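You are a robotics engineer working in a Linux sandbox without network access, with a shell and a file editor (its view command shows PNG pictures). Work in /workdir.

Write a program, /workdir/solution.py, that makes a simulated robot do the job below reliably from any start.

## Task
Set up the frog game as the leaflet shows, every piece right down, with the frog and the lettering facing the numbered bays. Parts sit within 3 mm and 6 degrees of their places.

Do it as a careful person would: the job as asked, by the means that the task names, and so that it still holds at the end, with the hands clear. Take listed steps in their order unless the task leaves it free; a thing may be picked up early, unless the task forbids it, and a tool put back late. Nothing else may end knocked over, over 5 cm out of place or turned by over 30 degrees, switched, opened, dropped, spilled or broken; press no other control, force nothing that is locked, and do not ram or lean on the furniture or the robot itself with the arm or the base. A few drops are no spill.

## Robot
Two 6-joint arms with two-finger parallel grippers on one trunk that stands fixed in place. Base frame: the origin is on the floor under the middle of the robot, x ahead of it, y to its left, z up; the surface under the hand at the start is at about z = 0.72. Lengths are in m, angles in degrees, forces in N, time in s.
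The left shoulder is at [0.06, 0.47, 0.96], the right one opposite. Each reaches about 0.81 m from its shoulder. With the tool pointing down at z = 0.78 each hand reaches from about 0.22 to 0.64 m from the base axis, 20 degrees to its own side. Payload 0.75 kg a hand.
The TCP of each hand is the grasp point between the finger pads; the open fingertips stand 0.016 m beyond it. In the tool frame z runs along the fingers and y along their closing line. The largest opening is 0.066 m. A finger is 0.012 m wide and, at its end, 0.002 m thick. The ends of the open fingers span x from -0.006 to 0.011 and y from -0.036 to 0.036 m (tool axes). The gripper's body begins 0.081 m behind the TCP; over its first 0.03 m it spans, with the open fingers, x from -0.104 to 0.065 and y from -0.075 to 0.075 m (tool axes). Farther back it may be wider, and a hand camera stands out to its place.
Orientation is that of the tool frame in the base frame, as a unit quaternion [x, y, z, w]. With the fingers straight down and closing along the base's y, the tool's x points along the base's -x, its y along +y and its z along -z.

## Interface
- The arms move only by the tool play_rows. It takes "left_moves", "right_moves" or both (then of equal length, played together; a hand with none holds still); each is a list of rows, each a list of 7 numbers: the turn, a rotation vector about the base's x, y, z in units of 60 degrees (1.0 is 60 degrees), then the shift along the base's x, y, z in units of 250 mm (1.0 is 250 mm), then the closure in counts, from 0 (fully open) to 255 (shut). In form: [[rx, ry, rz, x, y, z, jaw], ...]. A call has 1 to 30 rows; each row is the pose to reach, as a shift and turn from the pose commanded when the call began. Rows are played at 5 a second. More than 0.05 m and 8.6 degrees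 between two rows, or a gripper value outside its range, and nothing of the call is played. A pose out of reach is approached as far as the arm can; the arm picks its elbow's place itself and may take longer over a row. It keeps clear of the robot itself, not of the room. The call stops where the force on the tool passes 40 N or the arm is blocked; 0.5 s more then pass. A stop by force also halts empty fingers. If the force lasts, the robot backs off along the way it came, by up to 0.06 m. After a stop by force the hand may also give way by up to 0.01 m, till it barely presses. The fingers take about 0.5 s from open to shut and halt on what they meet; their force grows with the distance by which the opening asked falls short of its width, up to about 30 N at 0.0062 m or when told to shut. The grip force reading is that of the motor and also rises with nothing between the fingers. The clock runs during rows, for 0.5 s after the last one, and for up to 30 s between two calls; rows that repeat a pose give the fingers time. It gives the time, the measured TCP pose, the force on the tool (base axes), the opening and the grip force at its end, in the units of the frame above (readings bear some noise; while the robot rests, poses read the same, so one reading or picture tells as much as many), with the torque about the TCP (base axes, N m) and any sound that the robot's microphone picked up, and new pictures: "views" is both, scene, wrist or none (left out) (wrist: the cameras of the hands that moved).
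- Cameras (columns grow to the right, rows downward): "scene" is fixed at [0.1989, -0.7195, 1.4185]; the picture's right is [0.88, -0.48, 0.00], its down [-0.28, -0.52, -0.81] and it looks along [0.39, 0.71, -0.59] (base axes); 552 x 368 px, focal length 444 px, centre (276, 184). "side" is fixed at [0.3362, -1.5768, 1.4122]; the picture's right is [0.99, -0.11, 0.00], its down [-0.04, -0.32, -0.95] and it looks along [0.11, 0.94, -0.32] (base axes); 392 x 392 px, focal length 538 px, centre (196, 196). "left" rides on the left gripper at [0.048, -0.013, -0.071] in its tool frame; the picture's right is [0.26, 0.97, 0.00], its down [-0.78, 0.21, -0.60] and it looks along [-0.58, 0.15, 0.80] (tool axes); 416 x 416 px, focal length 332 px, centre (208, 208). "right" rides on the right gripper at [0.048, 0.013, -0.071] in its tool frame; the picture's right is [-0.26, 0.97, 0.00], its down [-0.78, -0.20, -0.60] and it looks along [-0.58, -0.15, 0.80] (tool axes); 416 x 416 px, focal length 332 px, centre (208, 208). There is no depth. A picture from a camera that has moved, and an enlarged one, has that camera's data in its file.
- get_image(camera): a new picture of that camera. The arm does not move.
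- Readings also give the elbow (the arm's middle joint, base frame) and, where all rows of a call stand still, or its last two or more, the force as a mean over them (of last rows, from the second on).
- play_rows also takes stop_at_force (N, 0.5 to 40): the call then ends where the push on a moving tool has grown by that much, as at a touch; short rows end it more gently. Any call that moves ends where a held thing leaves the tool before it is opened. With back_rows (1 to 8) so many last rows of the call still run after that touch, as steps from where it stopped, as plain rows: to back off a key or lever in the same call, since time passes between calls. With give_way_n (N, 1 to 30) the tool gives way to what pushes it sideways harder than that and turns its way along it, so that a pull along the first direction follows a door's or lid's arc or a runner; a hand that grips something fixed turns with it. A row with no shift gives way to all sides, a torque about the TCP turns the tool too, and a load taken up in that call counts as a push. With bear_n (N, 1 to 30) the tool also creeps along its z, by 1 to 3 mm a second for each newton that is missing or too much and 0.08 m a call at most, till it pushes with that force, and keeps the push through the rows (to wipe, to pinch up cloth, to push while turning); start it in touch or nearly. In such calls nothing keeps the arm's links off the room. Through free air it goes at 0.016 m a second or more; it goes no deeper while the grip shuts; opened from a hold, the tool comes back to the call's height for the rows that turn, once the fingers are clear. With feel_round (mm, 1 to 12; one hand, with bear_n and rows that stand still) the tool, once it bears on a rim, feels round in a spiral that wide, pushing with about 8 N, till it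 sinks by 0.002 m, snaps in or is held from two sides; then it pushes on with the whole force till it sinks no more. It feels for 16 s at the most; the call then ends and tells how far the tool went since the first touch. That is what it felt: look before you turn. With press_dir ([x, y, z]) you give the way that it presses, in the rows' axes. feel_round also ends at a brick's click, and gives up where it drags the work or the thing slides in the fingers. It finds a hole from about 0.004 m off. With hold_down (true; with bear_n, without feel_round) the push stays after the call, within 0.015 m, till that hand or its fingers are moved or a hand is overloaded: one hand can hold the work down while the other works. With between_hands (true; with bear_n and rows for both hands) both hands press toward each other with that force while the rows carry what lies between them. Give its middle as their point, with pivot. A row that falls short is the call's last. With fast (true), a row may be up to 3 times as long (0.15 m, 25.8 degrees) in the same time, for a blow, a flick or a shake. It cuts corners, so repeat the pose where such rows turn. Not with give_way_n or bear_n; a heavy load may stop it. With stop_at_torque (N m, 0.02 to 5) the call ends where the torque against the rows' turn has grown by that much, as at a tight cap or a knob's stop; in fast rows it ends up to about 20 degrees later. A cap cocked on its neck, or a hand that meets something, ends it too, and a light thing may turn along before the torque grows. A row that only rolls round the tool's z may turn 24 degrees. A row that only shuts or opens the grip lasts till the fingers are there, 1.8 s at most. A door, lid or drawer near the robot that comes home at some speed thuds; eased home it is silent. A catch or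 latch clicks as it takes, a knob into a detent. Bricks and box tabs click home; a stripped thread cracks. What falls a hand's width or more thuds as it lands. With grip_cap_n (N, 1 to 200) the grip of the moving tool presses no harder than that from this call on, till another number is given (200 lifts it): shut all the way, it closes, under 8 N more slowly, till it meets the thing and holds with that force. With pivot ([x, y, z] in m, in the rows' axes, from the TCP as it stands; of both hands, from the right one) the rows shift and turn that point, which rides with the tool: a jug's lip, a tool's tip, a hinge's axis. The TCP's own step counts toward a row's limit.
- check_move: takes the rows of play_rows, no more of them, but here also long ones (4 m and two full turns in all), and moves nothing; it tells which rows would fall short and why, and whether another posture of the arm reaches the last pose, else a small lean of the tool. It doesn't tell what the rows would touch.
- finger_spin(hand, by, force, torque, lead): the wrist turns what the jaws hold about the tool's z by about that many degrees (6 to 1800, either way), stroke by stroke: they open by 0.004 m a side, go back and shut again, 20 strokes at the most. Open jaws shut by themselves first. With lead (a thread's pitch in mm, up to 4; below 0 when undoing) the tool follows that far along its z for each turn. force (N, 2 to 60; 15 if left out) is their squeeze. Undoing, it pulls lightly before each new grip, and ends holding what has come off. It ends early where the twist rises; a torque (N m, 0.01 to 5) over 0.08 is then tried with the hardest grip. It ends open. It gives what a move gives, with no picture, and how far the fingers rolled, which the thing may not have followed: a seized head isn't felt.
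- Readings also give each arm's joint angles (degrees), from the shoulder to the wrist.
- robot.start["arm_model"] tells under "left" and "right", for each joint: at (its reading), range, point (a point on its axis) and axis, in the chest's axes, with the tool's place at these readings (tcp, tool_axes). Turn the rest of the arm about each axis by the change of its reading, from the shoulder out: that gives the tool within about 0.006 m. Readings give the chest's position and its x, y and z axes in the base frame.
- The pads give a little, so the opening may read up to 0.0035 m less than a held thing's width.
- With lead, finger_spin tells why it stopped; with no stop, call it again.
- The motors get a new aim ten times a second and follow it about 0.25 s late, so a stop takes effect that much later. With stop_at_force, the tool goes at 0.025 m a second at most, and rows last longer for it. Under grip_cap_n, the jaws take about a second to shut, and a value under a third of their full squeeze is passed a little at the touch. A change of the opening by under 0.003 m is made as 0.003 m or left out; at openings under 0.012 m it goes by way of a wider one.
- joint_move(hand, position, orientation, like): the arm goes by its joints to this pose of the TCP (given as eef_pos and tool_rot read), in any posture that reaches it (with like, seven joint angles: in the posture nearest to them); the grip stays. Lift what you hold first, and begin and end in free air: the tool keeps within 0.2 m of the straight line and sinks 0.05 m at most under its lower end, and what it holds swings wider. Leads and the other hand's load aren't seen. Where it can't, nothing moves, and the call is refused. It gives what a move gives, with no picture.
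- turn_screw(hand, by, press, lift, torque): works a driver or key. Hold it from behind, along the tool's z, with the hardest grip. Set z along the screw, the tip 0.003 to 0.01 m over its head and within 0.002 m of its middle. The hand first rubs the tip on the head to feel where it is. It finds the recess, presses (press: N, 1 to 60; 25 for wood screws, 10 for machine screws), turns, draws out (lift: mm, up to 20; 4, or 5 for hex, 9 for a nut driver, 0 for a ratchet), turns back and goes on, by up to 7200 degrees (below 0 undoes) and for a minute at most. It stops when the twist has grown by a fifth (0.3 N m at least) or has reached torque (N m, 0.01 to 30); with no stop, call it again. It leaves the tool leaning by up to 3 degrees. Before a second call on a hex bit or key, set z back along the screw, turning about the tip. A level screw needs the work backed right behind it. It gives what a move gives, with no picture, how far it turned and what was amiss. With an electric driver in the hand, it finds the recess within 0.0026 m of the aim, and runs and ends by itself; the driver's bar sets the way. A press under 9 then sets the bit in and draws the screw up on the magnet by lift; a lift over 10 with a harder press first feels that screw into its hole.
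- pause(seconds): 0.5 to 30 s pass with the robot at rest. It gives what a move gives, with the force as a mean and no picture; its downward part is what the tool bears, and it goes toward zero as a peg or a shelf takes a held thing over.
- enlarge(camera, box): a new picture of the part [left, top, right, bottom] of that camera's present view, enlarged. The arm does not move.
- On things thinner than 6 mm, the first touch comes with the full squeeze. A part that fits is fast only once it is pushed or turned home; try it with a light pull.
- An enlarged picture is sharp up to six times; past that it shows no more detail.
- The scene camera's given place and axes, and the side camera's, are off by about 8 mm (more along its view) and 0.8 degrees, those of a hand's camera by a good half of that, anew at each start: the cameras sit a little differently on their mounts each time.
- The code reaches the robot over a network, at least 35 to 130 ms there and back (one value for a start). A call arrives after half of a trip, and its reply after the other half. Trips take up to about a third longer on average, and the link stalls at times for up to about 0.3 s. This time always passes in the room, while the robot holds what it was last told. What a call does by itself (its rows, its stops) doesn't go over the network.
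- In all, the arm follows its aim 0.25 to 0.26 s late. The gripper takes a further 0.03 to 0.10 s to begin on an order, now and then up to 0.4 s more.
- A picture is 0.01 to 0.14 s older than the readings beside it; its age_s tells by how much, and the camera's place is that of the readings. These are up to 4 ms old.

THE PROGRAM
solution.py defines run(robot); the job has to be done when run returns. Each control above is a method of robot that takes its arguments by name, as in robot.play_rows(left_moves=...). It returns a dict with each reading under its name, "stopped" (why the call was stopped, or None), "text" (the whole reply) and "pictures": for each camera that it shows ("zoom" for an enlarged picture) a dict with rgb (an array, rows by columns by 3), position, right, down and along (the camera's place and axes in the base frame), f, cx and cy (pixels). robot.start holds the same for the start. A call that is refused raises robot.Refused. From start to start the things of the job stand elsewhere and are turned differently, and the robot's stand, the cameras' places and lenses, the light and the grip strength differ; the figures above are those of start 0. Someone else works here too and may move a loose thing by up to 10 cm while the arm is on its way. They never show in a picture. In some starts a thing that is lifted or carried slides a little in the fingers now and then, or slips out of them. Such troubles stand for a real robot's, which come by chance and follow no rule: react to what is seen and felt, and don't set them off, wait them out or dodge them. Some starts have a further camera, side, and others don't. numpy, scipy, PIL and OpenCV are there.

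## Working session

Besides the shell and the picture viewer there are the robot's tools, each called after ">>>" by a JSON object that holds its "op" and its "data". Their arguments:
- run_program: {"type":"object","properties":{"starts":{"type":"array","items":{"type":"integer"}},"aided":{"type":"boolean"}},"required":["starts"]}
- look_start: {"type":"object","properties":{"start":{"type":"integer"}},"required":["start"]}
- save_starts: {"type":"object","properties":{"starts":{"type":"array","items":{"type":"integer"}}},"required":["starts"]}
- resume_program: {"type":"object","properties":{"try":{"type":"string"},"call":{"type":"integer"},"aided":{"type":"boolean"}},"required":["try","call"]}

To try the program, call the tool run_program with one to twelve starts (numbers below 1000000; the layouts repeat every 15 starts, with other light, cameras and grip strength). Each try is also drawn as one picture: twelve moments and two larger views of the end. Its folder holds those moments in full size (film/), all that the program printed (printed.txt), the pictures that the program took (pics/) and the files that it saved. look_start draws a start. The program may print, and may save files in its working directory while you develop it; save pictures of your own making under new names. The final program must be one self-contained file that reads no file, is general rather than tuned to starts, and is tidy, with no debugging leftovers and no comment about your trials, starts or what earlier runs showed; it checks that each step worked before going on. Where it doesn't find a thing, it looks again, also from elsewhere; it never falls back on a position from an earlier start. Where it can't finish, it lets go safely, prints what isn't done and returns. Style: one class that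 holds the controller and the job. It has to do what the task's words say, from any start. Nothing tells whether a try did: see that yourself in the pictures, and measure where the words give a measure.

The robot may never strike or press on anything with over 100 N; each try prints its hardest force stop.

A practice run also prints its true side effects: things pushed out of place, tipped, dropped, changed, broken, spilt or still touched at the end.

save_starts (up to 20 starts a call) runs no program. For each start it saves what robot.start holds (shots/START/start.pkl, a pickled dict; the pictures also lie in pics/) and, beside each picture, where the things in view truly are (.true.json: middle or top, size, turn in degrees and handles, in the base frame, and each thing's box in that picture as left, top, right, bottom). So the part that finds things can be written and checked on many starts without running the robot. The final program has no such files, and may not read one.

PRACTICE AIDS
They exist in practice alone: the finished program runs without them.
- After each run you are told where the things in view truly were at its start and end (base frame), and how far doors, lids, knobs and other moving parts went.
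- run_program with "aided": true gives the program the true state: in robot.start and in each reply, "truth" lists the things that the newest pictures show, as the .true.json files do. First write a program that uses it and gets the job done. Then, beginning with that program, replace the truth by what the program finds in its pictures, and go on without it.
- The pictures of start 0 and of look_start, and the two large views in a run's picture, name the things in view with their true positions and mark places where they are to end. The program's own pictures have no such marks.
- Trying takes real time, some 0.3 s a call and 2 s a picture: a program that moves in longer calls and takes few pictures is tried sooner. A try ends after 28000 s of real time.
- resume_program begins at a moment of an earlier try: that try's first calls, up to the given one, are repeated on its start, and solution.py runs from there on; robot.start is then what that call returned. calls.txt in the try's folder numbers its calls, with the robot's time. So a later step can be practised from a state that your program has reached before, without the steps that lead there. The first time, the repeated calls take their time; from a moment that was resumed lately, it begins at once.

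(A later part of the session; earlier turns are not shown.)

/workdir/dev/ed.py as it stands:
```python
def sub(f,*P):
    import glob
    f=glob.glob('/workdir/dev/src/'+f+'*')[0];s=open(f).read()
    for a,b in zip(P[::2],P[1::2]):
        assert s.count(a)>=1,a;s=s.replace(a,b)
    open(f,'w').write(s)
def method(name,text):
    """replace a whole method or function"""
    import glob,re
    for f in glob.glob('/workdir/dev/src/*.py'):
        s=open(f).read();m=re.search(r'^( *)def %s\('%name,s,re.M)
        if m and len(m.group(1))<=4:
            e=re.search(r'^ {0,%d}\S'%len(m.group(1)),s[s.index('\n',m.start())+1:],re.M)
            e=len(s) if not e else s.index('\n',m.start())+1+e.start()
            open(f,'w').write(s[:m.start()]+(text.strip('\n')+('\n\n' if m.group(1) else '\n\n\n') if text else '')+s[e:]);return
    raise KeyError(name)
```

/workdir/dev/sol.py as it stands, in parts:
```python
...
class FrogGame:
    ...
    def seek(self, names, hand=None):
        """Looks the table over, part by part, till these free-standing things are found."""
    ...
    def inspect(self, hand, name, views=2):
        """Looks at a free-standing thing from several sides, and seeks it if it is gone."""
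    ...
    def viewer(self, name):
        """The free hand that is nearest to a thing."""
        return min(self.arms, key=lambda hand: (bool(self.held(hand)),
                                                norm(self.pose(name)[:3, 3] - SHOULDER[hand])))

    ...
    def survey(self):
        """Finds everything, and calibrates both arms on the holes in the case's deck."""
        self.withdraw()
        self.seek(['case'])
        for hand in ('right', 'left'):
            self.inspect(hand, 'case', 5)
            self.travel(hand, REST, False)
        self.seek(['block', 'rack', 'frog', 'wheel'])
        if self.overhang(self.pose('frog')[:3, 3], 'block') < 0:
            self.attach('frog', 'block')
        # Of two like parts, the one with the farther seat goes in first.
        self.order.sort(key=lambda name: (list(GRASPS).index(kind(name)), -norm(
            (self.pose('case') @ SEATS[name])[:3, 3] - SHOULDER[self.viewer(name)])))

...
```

>>> {"op": "run_program", "data": {"starts": [183,190,191,180,198,206], "aided": true}}

```text
start 183: the program ran to its end; ended at 291 s after 106 calls; force stops 0; side effects: none; picture: runs/034_start183/film.png
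truly, at the start (base frame, m): frog game case middle [0.553, 0.032, 0.751], turned 6.0 degrees; back board middle [0.504, 0.311, 0.795], turned -93.0 degrees; side board middle [0.449, 0.314, 0.778], turned -93.0 degrees; side board middle [0.394, 0.318, 0.778], turned -93.0 degrees; brass hoop middle [0.465, -0.19, 0.763], turned -121.0 degrees; mill post middle [0.547, -0.21, 0.758], turned -121.0 degrees; brass hoop middle [0.419, -0.267, 0.763], turned -121.0 degrees; mill post middle [0.521, -0.253, 0.758], turned -121.0 degrees; mill wheel middle [0.673, -0.159, 0.735], turned -85.0 degrees; iron frog middle [0.746, -0.279, 0.765], turned -151.0 degrees; fittings block middle [0.481, -0.252, 0.731], turned -121.0 degrees
truly, at the end (base frame, m): frog game case middle [0.355, -0.009, 0.751], turned 14.0 degrees; back board middle [0.504, 0.311, 0.795], turned -93.0 degrees; side board middle [0.449, 0.314, 0.778], turned -93.0 degrees; side board middle [0.394, 0.318, 0.778], turned -93.0 degrees; brass hoop middle [0.465, -0.19, 0.763], turned -121.0 degrees; mill post middle [0.547, -0.21, 0.758], turned -121.0 degrees; brass hoop middle [0.419, -0.267, 0.763], turned -121.0 degrees; mill post middle [0.521, -0.253, 0.758], turned -121.0 degrees; mill wheel middle [0.673, -0.159, 0.735], turned -85.0 degrees; iron frog middle [0.347, 0.024, 0.812], turned 14.0 degrees; board rack middle [0.449, 0.314, 0.731], turned -93.0 degrees; fittings block middle [0.481, -0.252, 0.731], turned -121.0 degrees
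calls 106 pics 32 cpu 16

start 190: the program ran to its end; ended at 373 s after 139 calls; force stops 0; side effects: none; picture: runs/034_start190/film.png
truly, at the start (base frame, m): frog game case middle [0.467, 0.123, 0.751], turned -172.0 degrees; back board middle [0.645, 0.413, 0.795], turned -101.0 degrees; side board middle [0.591, 0.423, 0.778], turned -101.0 degrees; side board middle [0.537, 0.434, 0.778], turned -101.0 degrees; brass hoop middle [0.388, -0.156, 0.763], turned -99.0 degrees; mill post middle [0.471, -0.144, 0.758], turned -99.0 degrees; brass hoop middle [0.373, -0.245, 0.763], turned -99.0 degrees; mill post middle [0.463, -0.194, 0.758], turned -99.0 degrees; mill wheel middle [0.597, -0.261, 0.735], turned 81.0 degrees; iron frog middle [0.581, -0.093, 0.765], turned 31.0 degrees; fittings block middle [0.425, -0.208, 0.731], turned -99.0 degrees
truly, at the end (base frame, m): frog game case middle [0.34, 0.06, 0.751], turned 178.0 degrees; back board middle [0.645, 0.413, 0.795], turned -101.0 degrees; side board middle [0.591, 0.423, 0.778], turned -101.0 degrees; side board middle [0.537, 0.434, 0.778], turned -101.0 degrees; brass hoop middle [0.388, -0.156, 0.763], turned -99.0 degrees; mill post middle [0.471, -0.144, 0.758], turned -99.0 degrees; brass hoop middle [0.373, -0.245, 0.763], turned -99.0 degrees; mill post middle [0.463, -0.194, 0.758], turned -99.0 degrees; mill wheel middle [0.607, -0.261, 0.735], turned 97.0 degrees; iron frog middle [0.338, 0.026, 0.812], turned 178.0 degrees; fittings block middle [0.425, -0.208, 0.731], turned -99.0 degrees; board rack middle [0.591, 0.423, 0.731], turned -101.0 degrees; leaflet middle [0.816, 0.136, 0.853], turned -88.0 degrees
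Setback: the frog has turned in the fingers
calls 139 pics 42 cpu 27

start 191: the program ran to its end; ended at 273 s after 106 calls; force stops 0; side effects: none; picture: runs/034_start191/film.png
truly, at the start (base frame, m): frog game case middle [0.478, 0.019, 0.751], turned -91.0 degrees; back board middle [0.509, 0.355, 0.795], turned -108.0 degrees; side board middle [0.456, 0.372, 0.778], turned -108.0 degrees; side board middle [0.404, 0.389, 0.778], turned -108.0 degrees; brass hoop middle [0.4, -0.213, 0.763], turned -90.0 degrees; mill post middle [0.48, -0.188, 0.758], turned -90.0 degrees; brass hoop middle [0.4, -0.303, 0.763], turned -90.0 degrees; mill post middle [0.48, -0.238, 0.758], turned -90.0 degrees; mill wheel middle [0.584, -0.241, 0.735], turned -82.0 degrees; iron frog middle [0.766, -0.259, 0.765], turned -116.0 degrees; fittings block middle [0.445, -0.258, 0.731], turned -90.0 degrees
truly, at the end (base frame, m): frog game case middle [0.355, -0.002, 0.751], turned -84.0 degrees; back board middle [0.509, 0.355, 0.795], turned -108.0 degrees; side board middle [0.456, 0.372, 0.778], turned -108.0 degrees; side board middle [0.404, 0.389, 0.778], turned -108.0 degrees; brass hoop middle [0.4, -0.213, 0.763], turned -90.0 degrees; mill post middle [0.48, -0.188, 0.758], turned -90.0 degrees; brass hoop middle [0.4, -0.303, 0.763], turned -90.0 degrees; mill post middle [0.48, -0.238, 0.758], turned -90.0 degrees; mill wheel middle [0.584, -0.241, 0.735], turned -82.0 degrees; iron frog middle [0.388, 0.001, 0.812], turned -84.0 degrees; fittings block middle [0.445, -0.258, 0.731], turned -90.0 degrees; board rack middle [0.456, 0.372, 0.731], turned -108.0 degrees; leaflet middle [0.783, 0.021, 0.853], turned -86.0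 degrees
calls 106 pics 32 cpu 15

start 180: the program ran to its end; ended at 295 s after 112 calls; force stops 0; side effects: none; picture: runs/034_start180/film.png
truly, at the start (base frame, m): frog game case middle [0.503, 0.09, 0.751], turned 3.0 degrees; back board middle [0.582, 0.419, 0.795], turned -75.0 degrees; side board middle [0.529, 0.404, 0.778], turned -75.0 degrees; side board middle [0.476, 0.389, 0.778], turned -75.0 degrees; brass hoop middle [0.443, -0.202, 0.763], turned -108.0 degrees; mill post middle [0.527, -0.203, 0.758], turned -108.0 degrees; brass hoop middle [0.416, -0.288, 0.763], turned -108.0 degrees; mill post middle [0.512, -0.25, 0.758], turned -108.0 degrees; mill wheel middle [0.53, -0.09, 0.735], turned -174.0 degrees; iron frog middle [0.779, -0.269, 0.765], turned 12.0 degrees; fittings block middle [0.472, -0.259, 0.731], turned -108.0 degrees
truly, at the end (base frame, m): frog game case middle [0.367, 0.023, 0.751], turned 14.0 degrees; back board middle [0.582, 0.419, 0.795], turned -75.0 degrees; side board middle [0.529, 0.404, 0.778], turned -75.0 degrees; side board middle [0.476, 0.389, 0.778], turned -75.0 degrees; brass hoop middle [0.443, -0.202, 0.763], turned -108.0 degrees; mill post middle [0.527, -0.203, 0.758], turned -108.0 degrees; brass hoop middle [0.416, -0.288, 0.763], turned -108.0 degrees; mill post middle [0.512, -0.25, 0.758], turned -108.0 degrees; mill wheel middle [0.53, -0.09, 0.735], turned -174.0 degrees; iron frog middle [0.359, 0.056, 0.812], turned 14.0 degrees; board rack middle [0.529, 0.404, 0.731], turned -75.0 degrees; fittings block middle [0.472, -0.259, 0.731], turned -108.0 degrees
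calls 112 pics 36 cpu 20

start 198: the program ran to its end; ended at 277 s after 103 calls; force stops 0; side effects: none; picture: runs/034_start198/film.png
truly, at the start (base frame, m): frog game case middle [0.553, 0.032, 0.751], turned 6.0 degrees; back board middle [0.504, 0.311, 0.795], turned -93.0 degrees; side board middle [0.449, 0.314, 0.778], turned -93.0 degrees; side board middle [0.394, 0.318, 0.778], turned -93.0 degrees; brass hoop middle [0.465, -0.19, 0.763], turned -121.0 degrees; mill post middle [0.547, -0.21, 0.758], turned -121.0 degrees; brass hoop middle [0.419, -0.267, 0.763], turned -121.0 degrees; mill post middle [0.521, -0.253, 0.758], turned -121.0 degrees; mill wheel middle [0.673, -0.159, 0.735], turned -85.0 degrees; iron frog middle [0.746, -0.279, 0.765], turned -151.0 degrees; board rack middle [0.449, 0.314, 0.731], turned -93.0 degrees; fittings block middle [0.481, -0.252, 0.731], turned -121.0 degrees
truly, at the end (base frame, m): frog game case middle [0.357, -0.009, 0.751], turned 14.0 degrees; back board middle [0.504, 0.311, 0.795], turned -93.0 degrees; side board middle [0.449, 0.314, 0.778], turned -93.0 degrees; side board middle [0.394, 0.318, 0.778], turned -93.0 degrees; brass hoop middle [0.465, -0.19, 0.763], turned -121.0 degrees; mill post middle [0.547, -0.21, 0.758], turned -121.0 degrees; brass hoop middle [0.419, -0.267, 0.763], turned -121.0 degrees; mill post middle [0.521, -0.253, 0.758], turned -121.0 degrees; mill wheel middle [0.673, -0.159, 0.735], turned -85.0 degrees; iron frog middle [0.349, 0.024, 0.812], turned 14.0 degrees; board rack middle [0.449, 0.314, 0.731], turned -93.0 degrees; fittings block middle [0.481, -0.252, 0.731], turned -121.0 degrees
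calls 103 pics 32 cpu 15

start 206: the program ran to its end; ended at 313 s after 119 calls; force stops 0; side effects: none; picture: runs/034_start206/film.png
truly, at the start (base frame, m): frog game case middle [0.478, 0.019, 0.751], turned -91.0 degrees; back board middle [0.509, 0.355, 0.795], turned -108.0 degrees; side board middle [0.456, 0.372, 0.778], turned -108.0 degrees; side board middle [0.404, 0.389, 0.778], turned -108.0 degrees; brass hoop middle [0.4, -0.213, 0.763], turned -90.0 degrees; mill post middle [0.48, -0.188, 0.758], turned -90.0 degrees; brass hoop middle [0.4, -0.303, 0.763], turned -90.0 degrees; mill post middle [0.48, -0.238, 0.758], turned -90.0 degrees; mill wheel middle [0.584, -0.241, 0.735], turned -82.0 degrees; iron frog middle [0.766, -0.259, 0.765], turned -116.0 degrees; fittings block middle [0.445, -0.258, 0.731], turned -90.0 degrees; board rack middle [0.456, 0.372, 0.731], turned -108.0 degrees
truly, at the end (base frame, m): frog game case middle [0.355, -0.007, 0.751], turned -86.0 degrees; back board middle [0.509, 0.355, 0.795], turned -108.0 degrees; side board middle [0.456, 0.372, 0.778], turned -108.0 degrees; side board middle [0.404, 0.389, 0.778], turned -108.0 degrees; brass hoop middle [0.4, -0.213, 0.763], turned -90.0 degrees; mill post middle [0.48, -0.188, 0.758], turned -90.0 degrees; brass hoop middle [0.4, -0.303, 0.763], turned -90.0 degrees; mill post middle [0.48, -0.238, 0.758], turned -90.0 degrees; mill wheel middle [0.584, -0.241, 0.735], turned -82.0 degrees; iron frog middle [0.389, -0.005, 0.812], turned -86.0 degrees; fittings block middle [0.445, -0.258, 0.731], turned -90.0 degrees; board rack middle [0.456, 0.372, 0.731], turned -108.0 degrees; leaflet middle [0.783, 0.021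, 0.853], turned -86.0 degrees
Setback: the frog has turned in the fingers
calls 119 pics 35 cpu 20
```

```bash
cd /workdir && cat dev/log.sh; W=170 dev/log.sh 034_start190 '.' 200 | grep -v "^ *obs\|face" | tail -60 | cut -c1-170
```

```text
#!/bin/bash
# log.sh RUNPREFIX [pattern] [maxlines]
for d in runs/$1*; do echo "== $d"; grep -E "${2:-TAKE|SEAT|STAND|SLID|SETBACK|TRUEMOVE|REPLY|REFUSED|gap [a-z]+ 0|WORKED}" $d/dbg.txt | grep '^\[' | sed -E 's/ +/ /g; s/RuntimeError//' | cut -c1-${W:-170} | head -${3:-14}; done
[88 243s] glide right [-0.67 -0.31 -0.91] [16.8 -6.3 -7.6]
[89 243s] obs #28 right frog True 0.78/80.0 [-0.1 -0.1 0.6 0.4 -0.3 0.1] err [ 6. -0.4 -0.2] yaw 3.3 tilt 96 0.0s
[90 247s] glide right [-0.06 -0.84 -1.11] [ 1.5 -1.2 3.2]
[90 247s] settle right [-0.06 -0.84 -1.11] [-0.15 0.04 -0.2 ] [-10. 59. 71. 39. 82. 44.]
[91 249s] gap right 0 37.6
[91 249s] DRAWN [-10. 59. 71. 39. 82. 44.] [ 4.9 -1. 4.2]
[92 253s] glide right [-1.17 1.59 3.32] [ 15. -2.3 -11.6]
[93 257s] glide right [-2.03 0.68 0.41] [ 15.5 -3.1 -12.8]
[95 260s] obs #29 left frog False 0.21/87.4 0.38/90.0 [-19.6 -24.4 -18.9 36.2 -25.4 6. ] err [10.1 13.7 22.7] yaw 8.3 tilt 61 0.1s
[95 260s] obs #29 left frog True 0.83/113.2 0.90/120.0 0.41/106.4 0.40/109.4 0.65/116.0 0.62/84.0 0.45/93.2 0.06/80.2 0.20/86.8 0.18/85.8 0.13/92.2 0.18/98.0 0.08/62.4 0.
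[95 260s] SETBACK the frog has turned in the fingers [65.8, 34.7] frog>advance>fetch>take>check_hold
[98 267s] obs #30 left case True 0.92/259.2 [-0.2 -0.1 0. -0.1 0. -0.5] err [ 5. -1.1 -0. ] yaw -0.2 tilt 0 0.0s
[98 267s] ADVANCE frog
[98 267s] STAND right frog (384.6,-412.1,735.0 y26.1)
[101 277s] obs #31 left frog True 0.85/87.0 [-0.3 0.3 1.1 0.8 -0.5 -0.9] err [ 5.9 -0.5 -0.2] yaw 0.4 tilt 1 0.0s
[102 280s] glide right [1.15 0.44 0.23] [-8.8 2.2 2.8]
[105 287s] gap right 55.0 54.6
[106 290s] glide right [ 0.3 -0.1 -1.41] [-10.6 4.5 3.1]
[106 290s] ADVANCE frog
[108 297s] gap right 66.0 65.5
[109 297s] TRUEMOVE frog [ 379. -417. 812.] [ 382. -416. 765.] 27.0 0
[109 297s] obs #32 right frog True 0.87/84.0 [-0. -0.1 0.5 -0.1 0.5 -0.3] err [ 5. -1.1 0.2] yaw -0.4 tilt 0 0.0s
[109 297s] TAKE right frog w 41 cost 0.16 z [ 0.08 -0.16 -0.98] (384.3,-411.8,735.0 y26.6)
[111 305s] gap right 57.0 57.5
[113 309s] obs #33 right frog True 0.89/68.0 [ 0.1 0.2 0.1 0. -0.1 -0.2] err [ 5.1 -1.1 0.2] yaw -0.3 tilt 0 0.0s
[114 312s] glide right [0.79 0.62 1.46] [1.7 0.7 5. ]
[115 312s] obs #34 right frog True 0.87/68.0 [ 0. 0.1 -0. 0.3 -0.2 -0.2] err [ 5.1 -1.1 0.2] yaw -0.3 tilt 0 0.0s
[116 316s] glide right [0.98 0.56 0.35] [1.5 1.4 4.1]
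[116 316s] settle right [0.98 0.56 0.35] [ 0.02 -0.1 -0.06] [ 16. 19. 127. -17. 34. -86.]
[117 318s] gap right 0 39.9
[117 318s] DRAWN [ 16. 19. 127. -17. 33. -86.] [4.6 2. 7.8]
[118 322s] glide right [ 2.08 0.45 -0.07] [ 2.3 0.4 -12.5]
[119 325s] glide right [ 0.81 0.81 -0.35] [ 0.4 0.3 -13.4]
[119 325s] ADVANCE frog
[119 325s] SEAT right frog case (343.3,18.7,782.0 y177.7)
[123 341s] obs #35 left case True 0.95/191.0 [-0. 0.1 0.1 -0.3 -0.2 0.4] err [ 4.7 -1.2 -0. ] yaw -0.2 tilt 0 0.0s
[123 341s] obs #35 left frog True 0.84/99.0 [ 0.1 1.3 0.1 -0.8 -0.7 1.1] err [ 4.9 -0.3 0.6] yaw -0.2 tilt 1 0.0s
[124 344s] glide right [ 0.2 -0.44 -2.16] [-0.6 -0.7 0.8]
[126 350s] obs #36 left case True 0.95/148.0 [-0. -0. 0.1 0.3 -0. 0.4] err [ 4.6 -1.1 0. ] yaw -0.2 tilt 0 0.0s
[126 350s] obs #36 left frog True 0.80/90.0 [-0.2 0.8 -0.9 -0.5 -0. -0.2] err [ 4.5 -0.5 0.2] yaw -0.6 tilt 1 0.0s
[127 352s] glide right [ 0.8 1.67 -0.57] [ -8.5 -11.8 -2.7]
[128 352s] obs #37 left case True 0.94/138.0 [-0. 0. -0. -0.1 -0. 0.1] err [ 4.6 -1.1 0. ] yaw -0.2 tilt 0 0.0s
[128 352s] obs #37 left frog True 0.79/89.0 [-0. 0.3 -0.5 -0.5 -0.1 0. ] err [ 5.3 -0.5 0.6] yaw -0.5 tilt 0 0.0s
[129 352s] obs #38 right case True 0.91/26.0 [-0.2 -0.1 -0.1 0.3 -0. 0.1] err [ 4.5 -1.1 0. ] yaw -0.2 tilt 0 0.0s
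[129 352s] obs #38 right frog True 0.79/63.0 [ 0.2 -0.1 0.7 0.7 0.2 0.5] err [ 5. -0.6 0.6] yaw -0.2 tilt 0 0.0s
[130 354s] glide right [ 0.52 0.41 -0.61] [1.7 3.4 0.5]
[130 354s] settle right [ 0.52 0.41 -0.61] [-0.19 0.2 -0.07] [ 57. 44. 65. 7. 64. 147.]
[132 366s] WORKED frog None [ 0.01 -0.03 -0.31 0.5 0.21 0.41] [-1.1 -2.6 4.7]
[133 366s] obs #39 left case True 0.94/119.0 [ 0. 0. -0. -0.1 0. -0.1] err [ 4.6 -1.1 0. ] yaw -0.2 tilt 0 0.0s
[133 366s] obs #39 left frog True 0.81/98.0 [-0.4 0.5 0.4 -0.8 -0.8 0.1] err [ 4.9 -1. 0.6] yaw -0.3 tilt 0 0.0s
[134 366s] obs #40 right case True 0.94/34.0 [-0.2 -0. 0. -0.3 -0. 0.1] err [ 4.6 -1.1 0. ] yaw -0.2 tilt 0 0.0s
[134 366s] obs #40 right frog True 0.70/68.0 0.72/68.0 [-0. 0. 0.8 0.2 0.1 -0. ] err [ 4.8 -1.1 0.5] yaw -0.1 tilt 0 0.1s
[136 369s] gap right 57.0 57.0
[137 373s] glide right [-0.4 -1.6 -3.29] [ 1.1 1. -6.7]
[138 373s] obs #41 left case True 0.92/127.0 [-0. -0. -0. 0.2 0. 0. ] err [ 4.6 -1.1 0. ] yaw -0.2 tilt 0 0.0s
[138 373s] obs #41 left frog True 0.82/108.0 [-0.3 0.4 0.3 -0. -0.1 0.3] err [ 5. -1.2 0.5] yaw 0.1 tilt 0 0.0s
[139 373s] obs #42 right case True 0.93/54.0 [-0.2 -0. 0. 0.2 -0.1 0.1] err [ 4.5 -1.1 0. ] yaw -0.2 tilt 0 0.0s
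[139 373s] obs #42 right frog True 0.87/70.0 [ 0.2 -0.3 -0.2 0.3 0. -0.6] err [ 4.9 -1.2 0.3] yaw -0.1 tilt 0 0.0s
[139 373s] left offsets [-0.31 -0.46 0.02 0.7 -0.8 -0.59] [0.46 0.17 0.13 0.05 0.07 0.4 ] cam sd [0.05 0.24 0.32 0.44 0.37 0.41] learnt [-0. 0.04 0.04 -0.06 0.06 0. 0. -0
[139 373s] right offsets [ 1.07 0.2 -0.07 -3.38 -1.85 -4.56] [0.46 0.18 0.14 0.04 0.07 0.38] cam sd [0.06 0.23 0.3 0.43 0.34 0.41] learnt [-0.12 0.15 0.22 0.14 0.23 -0.02
```

```bash
cd /workdir && cat dev/debug.py
```

```text
# ---- development trailer
import pickle, time, copy, traceback
np.set_printoptions(suppress=True, linewidth=200, precision=2)
_U = np.r_[[57.3] * 3, 1, 1, 1]
_D = Record(n=0, at={}, calls=0, out=open('dbg.txt', 'w'), truth={}, t0=time.time(), time=0, g=None, pics=open('views.pkl', 'wb'))
def dbg(*a):
    print(f'[{_D.calls} {_D.time:.0f}s]', *[round(float(x), 2) if isinstance(x, float) else x for x in a], file=_D.out, flush=True)
def _state(g):
    st = {a: b for a, b in g.__dict__.items() if a != 'robot'}
    st['arms'] = {h: Record(**{**a.__dict__, 'lens': Record(f=a.lens.f, centre=a.lens.centre, size=a.lens.size)}) for h, a in g.arms.items()}
    return st
def _load(run, call, file='states'):
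    f = open(f'/workdir/runs/{run}/{file}.pkl', 'rb')
    while True:
        v = pickle.load(f)
        if v['call'] == call: return v['state']
def _mark(g):
    with open('states.pkl', 'ab') as f: pickle.dump(dict(call=_D.calls, state=_state(g)), f)
def _moved(g):
    for t in _D.truth:
        n = [k for k in ('case', 'block', 'rack', 'frog', 'wheel') if _TN[k] in t['name']]
        if n:
            c = np.array(t['centre']) * 1000; o = _D.at.get(n[0], c); _D.at[n[0]] = c
            if norm(c - o) > 4 and g.frames[n[0]].parent is None: dbg('TRUEMOVE', n[0], o, c, t['yaw'], t['tilt'])
class Spy:
    def __init__(s, robot): s.r = robot; s.start = robot.start; s.Refused = robot.Refused
    def __getattr__(s, k):
        def f(**kw):
            try: r = getattr(s.r, k)(**kw)
            except s.Refused as e:
                dbg('REFUSED', k, e); raise
            _D.calls += 1; _D.time = r.get('time', _D.time)
            odd = {x: r[x] for x in r if x not in s.start and x != 'truth' and not any(w in x for w in ('mean', 'allow', 'taken', 'times;', 'stops so'))}
            if r.get('stopped') or odd: dbg('REPLY', k, r.get('stopped'), odd, r.get('left_ft_force'), r.get('right_ft_force'))
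            if r['pictures']:
                _D.n += 1; g = _D.g; _D.truth = r.get('truth', []); _moved(g)
                st = _state(g)
                pickle.dump(dict(n=_D.n, call=_D.calls, cam=kw.get('camera'), pic=list(r['pictures'].values())[0], truth=_D.truth, state=st), _D.pics); _D.pics.flush()
            return r
        return f
_TN = {'case': 'game case', 'block': 'block', 'rack': 'rack', 'frog': 'iron', 'post': 'post', 'wheel': 'wheel', 'hoop': 'hoop', 'back': 'back', 'side': 'side'}
def _err(g, name):
    T = [t for t in _D.truth if _TN[kind(name)] in t['name']]
    if not T: return ''
    c = apply(g.pose(name), SHAPES[kind(name)].centre); t = min(T, key=lambda t: norm(np.array(t['centre']) * 1000 - c))
    return f"err {(c - np.array(t['centre']) * 1000).round(1)} yaw {(yaw_of(g.pose(name)) - t['yaw'] + 45) % 90 - 45:.1f} tilt {t['tilt']}"
def _wrap(name, show):
    old = getattr(FrogGame, name)
    def new(g, *a, **k):
        t = time.process_time(); r = old(g, *a, **k); show(g, r, time.process_time() - t, *a); return r
    setattr(FrogGame, name, new)
_fits = []
_wrap('align', lambda g, r, t, *a: _fits.append(r))
def _obs(tag):
    def f(g, r, t, view, hand, name, *a):
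        dbg(tag, f'#{_D.n}', hand, name, r, ' '.join(f'{x.score:.2f}/{x.count}' for x in _fits), (max(_fits, key=lambda x: x.score).twist * _U).round(1) if _fits else '', _err(g, name) if name in g.known else '', f'{t:.1f}s'); _fits.clear()
    return f
_wrap('observe', _obs('obs')); _wrap('discover', _obs('DISCOVER'))
_wrap('face', lambda g, r, t, hand, *a: dbg('face', hand, r, g.joints(hand).round(), f'{t:.1f}s') if not r or t > 3 else 0)
_wrap('glide', lambda g, r, t, hand, tool, *a: dbg('glide', hand, (g.tool_at(hand, g.joints(hand)) - tool)[:3, 3], g.arms[hand].force))
def run(robot):
    if 'RESUME' in globals():
        g = _D.g = FrogGame.__new__(FrogGame); g.__dict__.update({**dict(order=list(SEATS),done=set(),failures=Counter(),moves=Counter(),tries=Counter()),**_load(*RESUME)}); g.robot = Spy(robot); _D.calls = RESUME[1]
    else: g = _D.g = FrogGame(Spy(robot))
    try: (experiment(g) if 'experiment' in globals() else g.run())
    except Exception: dbg(traceback.format_exc()); print(traceback.format_exc()[-600:])
    for h, a in g.arms.items(): dbg(h, 'offsets', a.offsets, np.sqrt(np.diag(g.cov)[a.slot]), 'cam sd', np.sqrt(np.diag(g.cov)[g.frames[h + ' camera'].slot]) * _U, 'learnt', a.learnt.ravel())
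    print('calls', _D.calls, 'pics', _D.n, 'cpu', round(time.process_time()))
def _pre(name, show):
    old = getattr(FrogGame, name)
    def new(g, *a, **k):
        show(g, *a); return old(g, *a, **k)
    setattr(FrogGame, name, new)
def _P(p): return f'({p[0,3]:.1f},{p[1,3]:.1f},{p[2,3]:.1f} y{yaw_of(p):.1f})'
_pre('take', lambda g, h, n, grip: dbg('TAKE', h, n, 'w', grip.width, 'cost', grip.cost, 'z', (g.pose(n) @ grip.tool)[:3, 2], _P(g.pose(n))))
_pre('seat', lambda g, h, n, b, s: dbg('SEAT', h, n, b, _P(g.pose(b) @ s)))
_pre('stand', lambda g, h, n, p: dbg('STAND', h, n, _P(p)))
_pre('slide', lambda g, k: dbg('SLIDE', k.hand, k.base, k.member, 'w', k.grip.width, 'at', k.grip.tool[:3, 3], _P(g.pose(k.base)), '->', _P(k.move @ g.pose(k.base))))
_wrap('slide', lambda g, r, t, k: dbg('SLID', _P(g.pose(k.base))))
_wrap('set_gap', lambda g, r, t, h, gap, *a: dbg('gap', h, gap, g.arms[h].gap))
_wrap('settle', lambda g, r, t, h, tool: dbg('settle', h, (g.pose(h) - tool)[:3, 3], log(tool @ inv(g.pose(h)))[:3] * 57.3, g.joints(h).round()))
_wrap('work_in', lambda g, r, t, h, n, goal, e: dbg('WORKED', n, r, log(inv(goal) @ g.pose(n)) * _U, g.arms[h].force))
_pre('advance', lambda g, n: (_mark(g), dbg('ADVANCE', n)))
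_print = print
def print(*a, **k):
    if a and a[0] == 'Setback:':
        dbg('SETBACK', a[1], [round(x.gap, 1) for x in _D.g.arms.values()], '>'.join(f.name for f in traceback.extract_tb(a[1].__traceback__) if f.name not in ('new', 'persist')))
    _print(*a, **k)
_wrap('draw_in', lambda g, r, t, h: dbg('DRAWN', g.joints(h).round(), g.arms[h].force))
```

```bash
cd /workdir && W=190 dev/log.sh 034_start190 'TAKE|STAND|SLID|SETB|TRUEM|DISC.*frog|gap [a-z]+ 0' 24;  W=190 dev/log.sh 034_start206 'TAKE|STAND|SLID|SETB|TRUEM|DISC.*frog|gap [a-z]+ 0|obs.*frog' 16
```

```text
== runs/034_start190
[33 97s] DISCOVER #12 right frog True err [ 5.6 -0.4 -0. ] yaw -0.0 tilt 0 0.4s
[39 111s] SLIDE left case case w 39 at [-74.46 9.82 2.8 ] (472.3,123.1,782.0 y-172.0) -> (335.3,59.1,782.0 y176.1)
[48 135s] gap left 0 39.6
[54 151s] TRUEMOVE case [467. 123. 751.] [340. 60. 751.] 178.0 0
[54 151s] SLID (345.4,59.6,782.0 y177.9)
[56 156s] TAKE right frog w 39 cost 2.67 z [ 0.45 0.73 -0.51] (583.1,-88.1,735.7 y30.9)
[64 178s] gap right 0 37.6
[66 185s] STAND right frog (601.9,-300.9,735.0 y29.3)
[78 215s] TRUEMOVE wheel [ 597. -261. 735.] [ 607. -261. 735.] 97.0 0
[78 215s] TRUEMOVE frog [ 595. -303. 812.] [ 503. -396. 745.] 122.0 96
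[79 215s] DISCOVER #24 right frog False 0.40/17.0 0.49/19.0 0.38/27.0 0.62/13.0 0.35/25.0 0.52/12.0 0.58/14.0 0.00/0 0.45/18.0 0.62/19.0 0.28/17.0 0.95/15.0 0.70/20.0 0.66/14.0 0.61/16.0 0.5
[81 220s] DISCOVER #25 right frog True err [ 6.2 -0.3 -0.1] yaw 3.0 tilt 96 2.1s
[84 231s] TAKE right frog w 39 cost 2.67 z [-0.27 0.67 -0.69] (487.2,-375.4,748.5 y129.0)
[91 249s] gap right 0 37.6
[95 260s] SETBACK the frog has turned in the fingers [65.8, 34.7] frog>advance>fetch>take>check_hold
[98 267s] STAND right frog (384.6,-412.1,735.0 y26.1)
[109 297s] TRUEMOVE frog [ 379. -417. 812.] [ 382. -416. 765.] 27.0 0
[109 297s] TAKE right frog w 41 cost 0.16 z [ 0.08 -0.16 -0.98] (384.3,-411.8,735.0 y26.6)
[117 318s] gap right 0 39.9
== runs/034_start206
[34 93s] obs #12 right frog True 0.88/81.0 0.89/81.0 0.87/80.0 0.88/80.0 0.88/80.0 0.88/81.0 [ 0. -0.1 3.8 0.8 -0.4 -0.7] err [-7. -9.7 -0.3] yaw -0.1 tilt 0 0.0s
[34 93s] DISCOVER #12 right frog True err [-7. -9.7 -0.3] yaw -0.1 tilt 0 0.5s
[40 108s] obs #15 right frog True 0.92/106.0 [-0.1 -0.1 -0.4 0.1 -1.9 1.3] err [-8.4 -8.8 1.2] yaw -0.4 tilt 0 0.0s
[40 108s] SLIDE left case case w 35 at [ -0. -102. 3.] (474.5,14.9,782.0 y-91.7) -> (348.8,-9.9,782.0 y-86.8)
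[48 128s] gap left 0 32.2
[54 143s] TRUEMOVE case [478. 19. 751.] [355. -7. 751.] -86.0 0
[54 143s] SLID (351.0,-9.4,782.0 y-87.2)
[56 148s] obs #19 right frog True 0.88/118.0 [-0.1 -0.2 0.1 0.6 -0.1 0. ] err [-8.4 -9.4 1.4] yaw -0.4 tilt 0 0.0s
[56 148s] TAKE right frog w 39 cost 2.67 z [ 0.7 0.51 -0.51] (762.9,-271.0,736.2 y-116.4)
[59 157s] obs #20 right frog True 0.88/120.0 [ 0.3 0.2 -0.1 -1. 1.7 0.6] err [-7.2 -9.4 1. ] yaw -0.5 tilt 0 0.0s
[61 160s] obs #21 right frog True 0.87/118.0 [ 0.1 0.2 0.1 -0.6 0.5 0.6] err [-6.9 -9.4 1. ] yaw -0.5 tilt 0 0.0s
[63 166s] gap right 0 37.4
[66 176s] STAND right frog (646.9,-364.6,735.0 y-111.2)
[70 186s] obs #22 left frog True 0.88/92.0 [-14.2 -0.2 0.8 -5.6 -6.6 -11.1] err [-11. -2.9 2.5] yaw -1.1 tilt 15 0.0s
[70 186s] SETBACK the frog has turned in the fingers [66.1, 37.6] frog>advance>fetch>put_down>stand>check_hold
[73 191s] STAND right frog (680.0,-408.0,735.0 y-108.2)
```

```bash
cd /workdir && W=220 dev/log.sh 034_start190 'wheel' 24; sed -n '/^\[66 /,/^\[78 /p' runs/034_start190/dbg.txt | sed -E 's/ +/ /g' | cut -c1-200
```

```text
== runs/034_start190
[33 97s] obs #12 right wheel True 0.63/33.0 0.56/28.0 0.67/32.0 0.59/32.0 0.68/33.0 0.59/28.0 0.57/28.0 [ 0.1 -0. -8.9 -0.1 4.9 0.9] err [ -4.3 813.5 -0.1] yaw -12.9 tilt 0 0.0s
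[33 97s] DISCOVER #12 right wheel True err [ -4.3 813.5 -0.1] yaw -12.9 tilt 0 0.3s
[78 215s] TRUEMOVE wheel [ 597. -261. 735.] [ 607. -261. 735.] 97.0 0
[66 185s] glide right [-0.87 0.59 2.63] [ 14.8 6.8 -14.2]
[66 185s] STAND right frog (601.9,-300.9,735.0 y29.3)
[69 194s] gap left 66.0 65.8
[70 194s] obs #22 left frog True 0.83/87.0 [-3.5 -0.6 0.4 1.7 -0.2 -0.3] err [ 6.9 -1.4 -0.5] yaw -0.1 tilt 3 0.0s
[71 198s] glide right [3.7 0.36 8.37] [-11.1 -0.6 5. ]
[74 207s] gap right 55.0 55.3
[75 210s] glide right [-0.43 0.42 -4.55] [11.7 -0.2 -7.7]
[75 210s] ADVANCE frog
[77 215s] gap right 66.0 66.0
[78 215s] TRUEMOVE wheel [ 597. -261. 735.] [ 607. -261. 735.] 97.0 0
```

```bash
cd /workdir && cat dev/src/45_look.py
```

```text
    def members(self, name):
        """A thing and its riders, with their poses in it."""
        return [(member, inv(self.pose(name)) @ self.pose(member)) for member in self.family(name)]

    def slack(self, name):
        """How a thing may have moved unnoticed: on the table, in the fingers or in its seat."""
        parent = self.frames[name].parent
        if parent is None:
            axes, cov = np.eye(4), spread((0, 0, 5), (12, 12, 0))
        elif parent in self.arms:
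            axes, cov = self.pose(parent), spread((2, 7, 2), (4, 0.3, 4))
        else:
            axes, cov = self.pose(parent), spread(3, (2, 2, 4))
        if parent is None or parent in self.things:
            axes[:3, 3] = self.pose(name)[:3, 3]
        into = adjoint(inv(self.pose(name)) @ axes)
        return into @ cov @ into.T

    def observe(self, view, hand, name):
        """Corrects the filter by one thing in one picture.

        Tells whether it is there, or None if the picture leaves that open."""
        camera, pose, members = self.pose(hand + ' camera'), self.pose(name), self.members(name)
        bare = name == 'case' or len(members) == 1
        floor = spread(6 / SHAPES[kind(name)].half.max(), 0.15) if bare else spread(0.4, 0.6)
        matrix = self.relative(name, hand + ' camera')
        cov = matrix @ self.cov @ matrix.T + floor
        fit, moved = self.align(view, camera, pose, members, 2 * cov, bare), False
        if fit.count < 20:
            return None
        if fit.score < 0.75:
            wider = self.align(view, camera, pose, members, cov + self.slack(name), bare)
            if wider.score > max(fit.score + 0.18, 0.65) and wider.matched > fit.matched + 8:
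                fit, moved = wider, True
        if fit.score < 0.55:
            return False if fit.score < 0.42 else None
        soften = np.linalg.inv(3 * np.eye(6) + fit.information @ floor)
        information, pull = soften @ fit.information, soften @ fit.pull
        surprise = np.linalg.solve(np.eye(6) + information @ cov, pull)
        if moved or surprise @ cov @ surprise > 25:
            self.loosen(name, self.slack(name))
        self.correct(matrix, information, pull)
        return True

    def discover(self, view, hand, name):
        """Seeks a thing anywhere in this picture."""
        camera = self.pose(hand + ' camera')
        members = self.members(name) if name in self.known else [(name, np.eye(4))] + [
            (part, local) for part, (holder, local) in PACKED.items() if holder == name]
        best, found = 0.62, None
        for parent, pose, sway in self.guesses(view, camera, members):
            # The guess is fitted as if the camera were right about everything but its tilt and height.
            level = shift(*pose[:3, 3])
            matrix = adjoint(inv(level)) @ self.sensitivity(hand + ' camera')
            matrix[2:5] = 0
            into = adjoint(inv(pose) @ level)
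            fit = self.align(view, camera, pose, members, into @ (sway + matrix @ self.cov @ matrix.T) @ into.T)
            merit = fit.score * min(1, fit.share / 0.6, fit.count / 30)
            if merit > best:
                moved = level @ exp(into.T @ fit.twist * [0, 0, 1, 1, 1, 0]) @ inv(level) @ pose
                best, found = merit, (parent, inv(self.pose(parent)) @ moved, into @ (sway + spread(0, (20, 20, 0))) @ into.T)
        if found is None:
            return False
        self.assume(name, *found)
        for part, local in members[1:]:
            self.assume(part, name, local, SEATED[kind(part)])
        self.observe(view, hand, name)
        return True

    def guesses(self, view, camera, members):
        """What a thing may rest on, its pose there and how uncertain that is, in the base's axes."""
        name = members[0][0]
        last, supports, poses = self.pose(name)[:3, 3], [None], STANCES[kind(name)]
        if last.any() and name in SEATS:
            supports += [base for base in BASES if self.overhang(last, base) < 30]
            for part, base, seat in SOCKETS:
                if kind(part) == kind(name) and norm(apply(self.pose(base), seat[:3, 3]) - last) < 70:
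                    yield base, shift(z=3) @ self.pose(base) @ seat, spread(3, (1.5, 1.5, 4))
        for base, stance in product(supports, poses if last.any() else poses[:1]):
            proper = stance[2, 2] > 0.99
            sway = spread((0.05, 0.05, 5), (8, 8, 5 if name == 'frog' else 0.2)) if proper else spread((3, 3, 5), (8, 8, 1))
            height = self.pose(base)[2, 3] if base else TABLE
            for pose in self.likely_poses(view, camera, members, shift(z=height) @ stance)[:5 if proper else 3]:
                yield base, pose, sway

    def overhang(self, point, base):
        """How far a point lies outside a base, seen from above."""
        return box_distance(apply(inv(self.pose(base)), point)[:2], SHAPES[base].half[:2])

    def likely_poses(self, view, camera, members, stance):
        """Slides and turns an outline over a plan of the picture; gives its best poses."""
        form = SHAPES[kind(members[0][0])]
        height, cell, rim_cells = apply(stance, form.centre)[2], 4, int(form.half.max() / 4) + 5
        height = stance[2, 3] if form.holes else height
        grid = np.mgrid[-200:1300:cell, -1000:1000:cell, :1][..., 0].transpose(1, 2, 0) + [0, 0, height]
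        pixels = project(view, apply(inv(camera), grid))
        shown = ((pixels > 0) & (pixels < view.size)).all(2)
        plans = {paint: np.where(shown, cv2.GaussianBlur(sample(image, pixels), (0, 0), 1), np.nan)
                 for paint, image in view.paints.items()}
        plan = np.nan_to_num([plans[SHAPES[kind(name)].paint] for name, _ in members]).max(0)
        plan[plan > 0.1] *= cast(self.scene([name for name, _ in members]), camera[:3, 3], grid[plan > 0.1])[1] == ''
        radius = form.half[:2].mean() / cell
        patch = cv2.GaussianBlur(plan, (0, 0), 0.6 * radius) - cv2.GaussianBlur(plan, (0, 0), 1.5 * radius)
        patch *= (np.abs(grid[..., :2] - [540, 0]) < [380, 620]).all(2)
        size, trials = 2 * rim_cells + 1, []
        for _ in range(4):
            peak = np.array(np.unravel_index(patch.argmax(), patch.shape))
            if patch.max() < 0.04:
                break
            cv2.circle(patch, peak[::-1].tolist(), rim_cells, 0, -1)
            for coarse in range(0, 360, 30):
                spot = upright(*grid[tuple(peak)][:2], 0, coarse)
                outline = self.outline(view, camera, spot @ stance, members, [], 140)
                best = []
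                for fine in range(-12, 13, 6) if len(outline.points) > 20 else ():
                    pose, corners = spot @ turn('z', fine) @ stance, []
                    for aside in (-4, 6):
                        rays = apply(pose, outline.points + aside * outline.normals) - camera[:3, 3]
                        flat = camera[:3, 3] + rays * (height - camera[2, 3]) / rays[:, 2:]
                        corners.append(np.clip(np.round((flat - grid[0, 0])[:, :2] / cell) - rim_cells,
                                               0, np.array(patch.shape) - size).astype(int))
                    steps = np.array([plans[paint][a:a + size, b:b + size] - plans[paint][c:c + size, d:d + size]
                                      for paint, (a, b), (c, d) in zip(outline.paints, *corners)])
                    merit = np.nan_to_num(steps.clip(-0.1, 0.3)).mean(0) * min(1, outline.share / 0.7)
                    offset = np.array(np.unravel_index(merit.argmax(), merit.shape)) - rim_cells
                    best.append((merit.max(), shift(*offset * cell) @ pose))
                trials += sorted(best, key=lambda trial: -trial[0])[:1]
        return [pose for _, pose in sorted(trials, key=lambda trial: -trial[0])]

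    def picture(self, hand, points=None):
        """A picture from a hand's camera, enlarged to just hold the points."""
        lens = self.arms[hand].lens
        if points is not None:
            pixels = project(lens, apply(inv(self.pose(hand + ' camera')), points))
            low, high = np.clip([pixels.min(0), pixels.max(0)], 0, lens.size)
            half = np.maximum(((high - low) / lens.size).max() * 0.5 + 0.08, 0.17) * lens.size
            if half[0] < 0.42 * lens.size[0]:
                middle = np.clip((low + high) / 2, half, lens.size - half)
                corners = np.r_[middle - half, middle + half].tolist()
                return view_of(self.robot.enlarge(camera=hand, box=corners)['pictures']['zoom'])
        return view_of(self.robot.get_image(camera=hand)['pictures'][hand])

    def face(self, hand, points, distance, elevation, earlier=(), ignore=(), paint=None):
        """Takes a hand to where its camera sees the points, unlike in the earlier postures.

        It avoids a background that looks like their paint."""
        target, mount = points.mean(0), self.frames[hand + ' camera'].local
        options = []
        for _ in range(2500):
            azimuth, roll = self.random.uniform(-180, 180, 2)
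            camera = (upright(*target, azimuth) @ turn('y', 90 + self.random.uniform(*elevation))
                      @ turn('z', roll) @ shift(z=-self.random.uniform(*distance)) @ turn('x', -12))
            joints = self.joints_for(hand, camera @ inv(mount))
            if joints is not None and joints[2] > 46:
                options.append((joints, camera[:3, 3]))
                if len(options) == 90:
                    break
        if not options:
            return False
        postures, eyes = map(np.array, zip(*options))
        starts, ends = np.repeat(eyes, len(points), 0), np.tile(points, (len(eyes), 1))
        depth, _, behind = cast(self.scene([hand, *ignore]), starts, ends)
        plain = (depth > norm(ends - starts, axis=1) - 4) & ~np.isin(behind, ALIKE.get(paint, ()))
        merit = 6 * plain.reshape(len(eyes), -1).mean(1)
        merit -= np.abs(postures - self.joints(hand)) @ PACE / 90
        if len(earlier):
            before = unit(np.array([(self.tool_at(hand, joints) @ mount)[:3, 3] for joints in earlier]) - target)
            apart = np.degrees(np.arccos(np.clip(unit(eyes - target) @ before.T, -1, 1)))
            merit += 2 * ramp(apart.min(1), 0, 60)
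            merit += ramp(norm(postures[:, None] - earlier, axis=2).min(1), 0, 100) * (len(earlier) > 1) * 2
        obstacles = self.obstacles([hand])
        lowest = TABLE + (110 if self.known == set(self.things) else 170)

        def roomy(joints):
            skin = self.arm_points(hand, joints)
            return skin[:, 2].min() > lowest and self.clearance(skin, obstacles) > 35

        for joints in islice(filter(roomy, postures[np.argsort(-merit)]), 12):
            if self.route(hand, joints, 30):
                self.travel(hand, joints, False)
                return True
        return False

    def landmarks(self, name, pose=None):
        """A few points spread over a thing; of the case, over its deck."""
        if name == 'case':
            points = np.array([(*hole[:2], 0) for hole in SHAPES[name].holes])
        else:
            points = np.vstack([apply(local, SHAPES[kind(member)].skin) for member, local in self.members(name)])
            points = points[self.random.permutation(len(points))[:30]]
        return apply(self.pose(name) if pose is None else pose, points)

    def seek(self, names, hand=None):
        """Looks the table over, part by part, till these free-standing things are found."""
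        missing = list(names)
        spots = [np.array(spot) for spot in SURVEY]
        last = self.pose(names[0])[:2, 3]
        if last.any():
            spots = [last, last] + sorted(spots, key=lambda spot: norm(spot - last))
        for spot in spots * 2:
            viewer = hand or ('left' if spot[1] > 0 else 'right')
            points = circle(12) * 130 + [*spot, TABLE + 70]
            if self.face(viewer, points, (340, 480), (45, 85), ignore=self.things):
                view = self.picture(viewer)
                missing = [name for name in missing if not self.discover(view, viewer, name)]
            if not missing:
                return
        raise Setback('cannot find: ' + ', '.join(missing))

    def inspect(self, hand, name, views=2):
        """Looks at a free-standing thing from several sides, and seeks it if it is gone."""
        earlier = []
        size = norm(SHAPES[kind(name)].half)
        for _ in range(views + 4):
            if not any(self.face(hand, self.landmarks(name), (160 + 0.6 * size, far + 0.6 * size), (low, 80),
                                 earlier, self.family(name)[name == 'case':])
                       for far, low in ((260, 35), (480, 20))):
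                raise Setback(f'cannot get a view of the {name}')
            seen = self.observe(self.picture(hand, self.landmarks(name)), hand, name)
            earlier.append(self.joints(hand))
            views -= bool(seen)
            if views == 0:
                return
            if seen is False and not self.discover(self.picture(hand), hand, name):
                self.seek([name], hand)
        raise Setback(f'cannot make out the {name}')
```

```bash
cd /workdir && cat > tmp/e.py <<'EOF'
import sys; sys.path.insert(0,'dev')
from ed import *
sub('45',"""        patch *= (np.abs(grid[..., :2] - [540, 0]) < [380, 620]).all(2)
""","""        patch *= (np.abs(grid[..., :2] - [540, 0]) < [380, 620]).all(2) & (norm(grid - camera[:3, 3], axis=2) < 720)
""")
sub('80',"""        self.seek(['block', 'rack', 'frog', 'wheel'])
""","""        others = ['block', 'rack', 'frog', 'wheel']
        self.seek(others)
        for name in others:
            self.inspect(self.viewer(name), name, 1)
""")
EOF
python3 tmp/e.py; W=230 dev/log.sh 031_start170 'SETB|REPLY|REFUS|SLID|TRUEM' 24
```

```text
== runs/031_start170
[269 684s] SETBACK the back board is not right down [25.3, 66.0] set_up>advance>seat
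[282 712s] SETBACK the back board is not where it was [25.3, 66.0] set_up>advance>fetch>take>close_in>confirm
[328 806s] SLIDE left case case w 39 at [-76. 10. 3.] (368.9,-15.8,782.1 y13.1) -> (362.0,184.2,782.1 y-17.6)
[343 853s] TRUEMOVE case [373. -11. 751.] [350. 184. 751.] -22.0 0
[343 853s] SLID (348.5,179.5,782.0 y-22.3)
[426 1084s] SLIDE left case case w 0 at [-112. 138.35 1.41] (348.3,179.3,781.9 y-22.5) -> (352.0,81.4,781.9 y-8.8)
[441 1124s] TRUEMOVE case [350. 184. 751.] [327. 91. 751.] 7.0 0
[441 1124s] SLID (326.8,87.4,782.0 y6.1)
[444 1130s] SLIDE left case case w 0 at [-56. 133.52 4.2 ] (324.9,87.1,781.9 y6.0) -> (368.3,-20.4,781.9 y12.5)
[454 1154s] REPLY play_rows None {'left hand out of reach, approached as far as the arm can': "row 4 (row 4: the arm would meet the robot's body; short by 0.005 m and 0.0 degrees)"} [-2.9, 3.7, 3.9] [0.4, 1.8, 0.0]
[454 1154s] SETBACK the left arm was stopped [0.0, 66.0] tidy_up>slide>glide>follow
[461 1170s] SLIDE left case case w 0 at [-56. 133.52 4.2 ] (324.9,87.3,781.9 y6.0) -> (368.4,-20.1,781.9 y12.5)
[469 1189s] REPLY play_rows None {'left hand out of reach, approached as far as the arm can': "row 3 (row 3: the arm would meet the robot's body; short by 0.004 m and 0.0 degrees)"} [-2.9, 5.2, 4.7] [-0.8, 1.1, 0.1]
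[469 1189s] SETBACK the left arm was stopped [0.0, 66.0] tidy_up>slide>glide>follow
[478 1208s] SLIDE left case case w 0 at [-56. 133.52 4.2 ] (325.0,87.3,781.9 y6.0) -> (368.4,-20.1,781.9 y12.5)
[487 1230s] REPLY play_rows None {'left hand out of reach, approached as far as the arm can': "row 4 (row 4: the arm would meet the robot's body; short by 0.005 m and 0.0 degrees)"} [-3.5, 5.8, 4.3] [1.6, 0.5, 1.6]
[487 1230s] SETBACK the left arm was stopped [0.0, 66.0] tidy_up>slide>glide>follow
[494 1243s] SLIDE left case case w 0 at [-56. 133.52 4.2 ] (324.9,87.4,781.9 y6.0) -> (368.4,-20.0,781.9 y12.5)
[502 1260s] REPLY play_rows None {'left hand out of reach, approached as far as the arm can': "row 4 (row 4: the arm would meet the robot's body; short by 0.004 m and 0.0 degrees)"} [-4.1, 4.9, 4.3] [-0.5, 0.4, -1.8]
[502 1260s] SETBACK the left arm was stopped [0.0, 66.0] tidy_up>slide>glide>follow
[509 1275s] SLIDE left case case w 0 at [-56. 133.52 4.2 ] (325.0,87.5,781.9 y6.0) -> (368.5,-20.0,781.9 y12.5)
[517 1294s] REPLY play_rows None {'left hand out of reach, approached as far as the arm can': "row 4 (row 4: the arm would meet the robot's body; short by 0.005 m and 0.0 degrees)"} [-2.8, 4.5, 5.6] [-0.1, 0.4, 1.8]
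[517 1294s] SETBACK the left arm was stopped [0.0, 66.0] tidy_up>slide>glide>follow
[524 1306s] SLIDE left case case w 0 at [-56. 133.52 4.2 ] (325.1,87.5,781.9 y6.0) -> (368.6,-19.9,781.9 y12.5)
```

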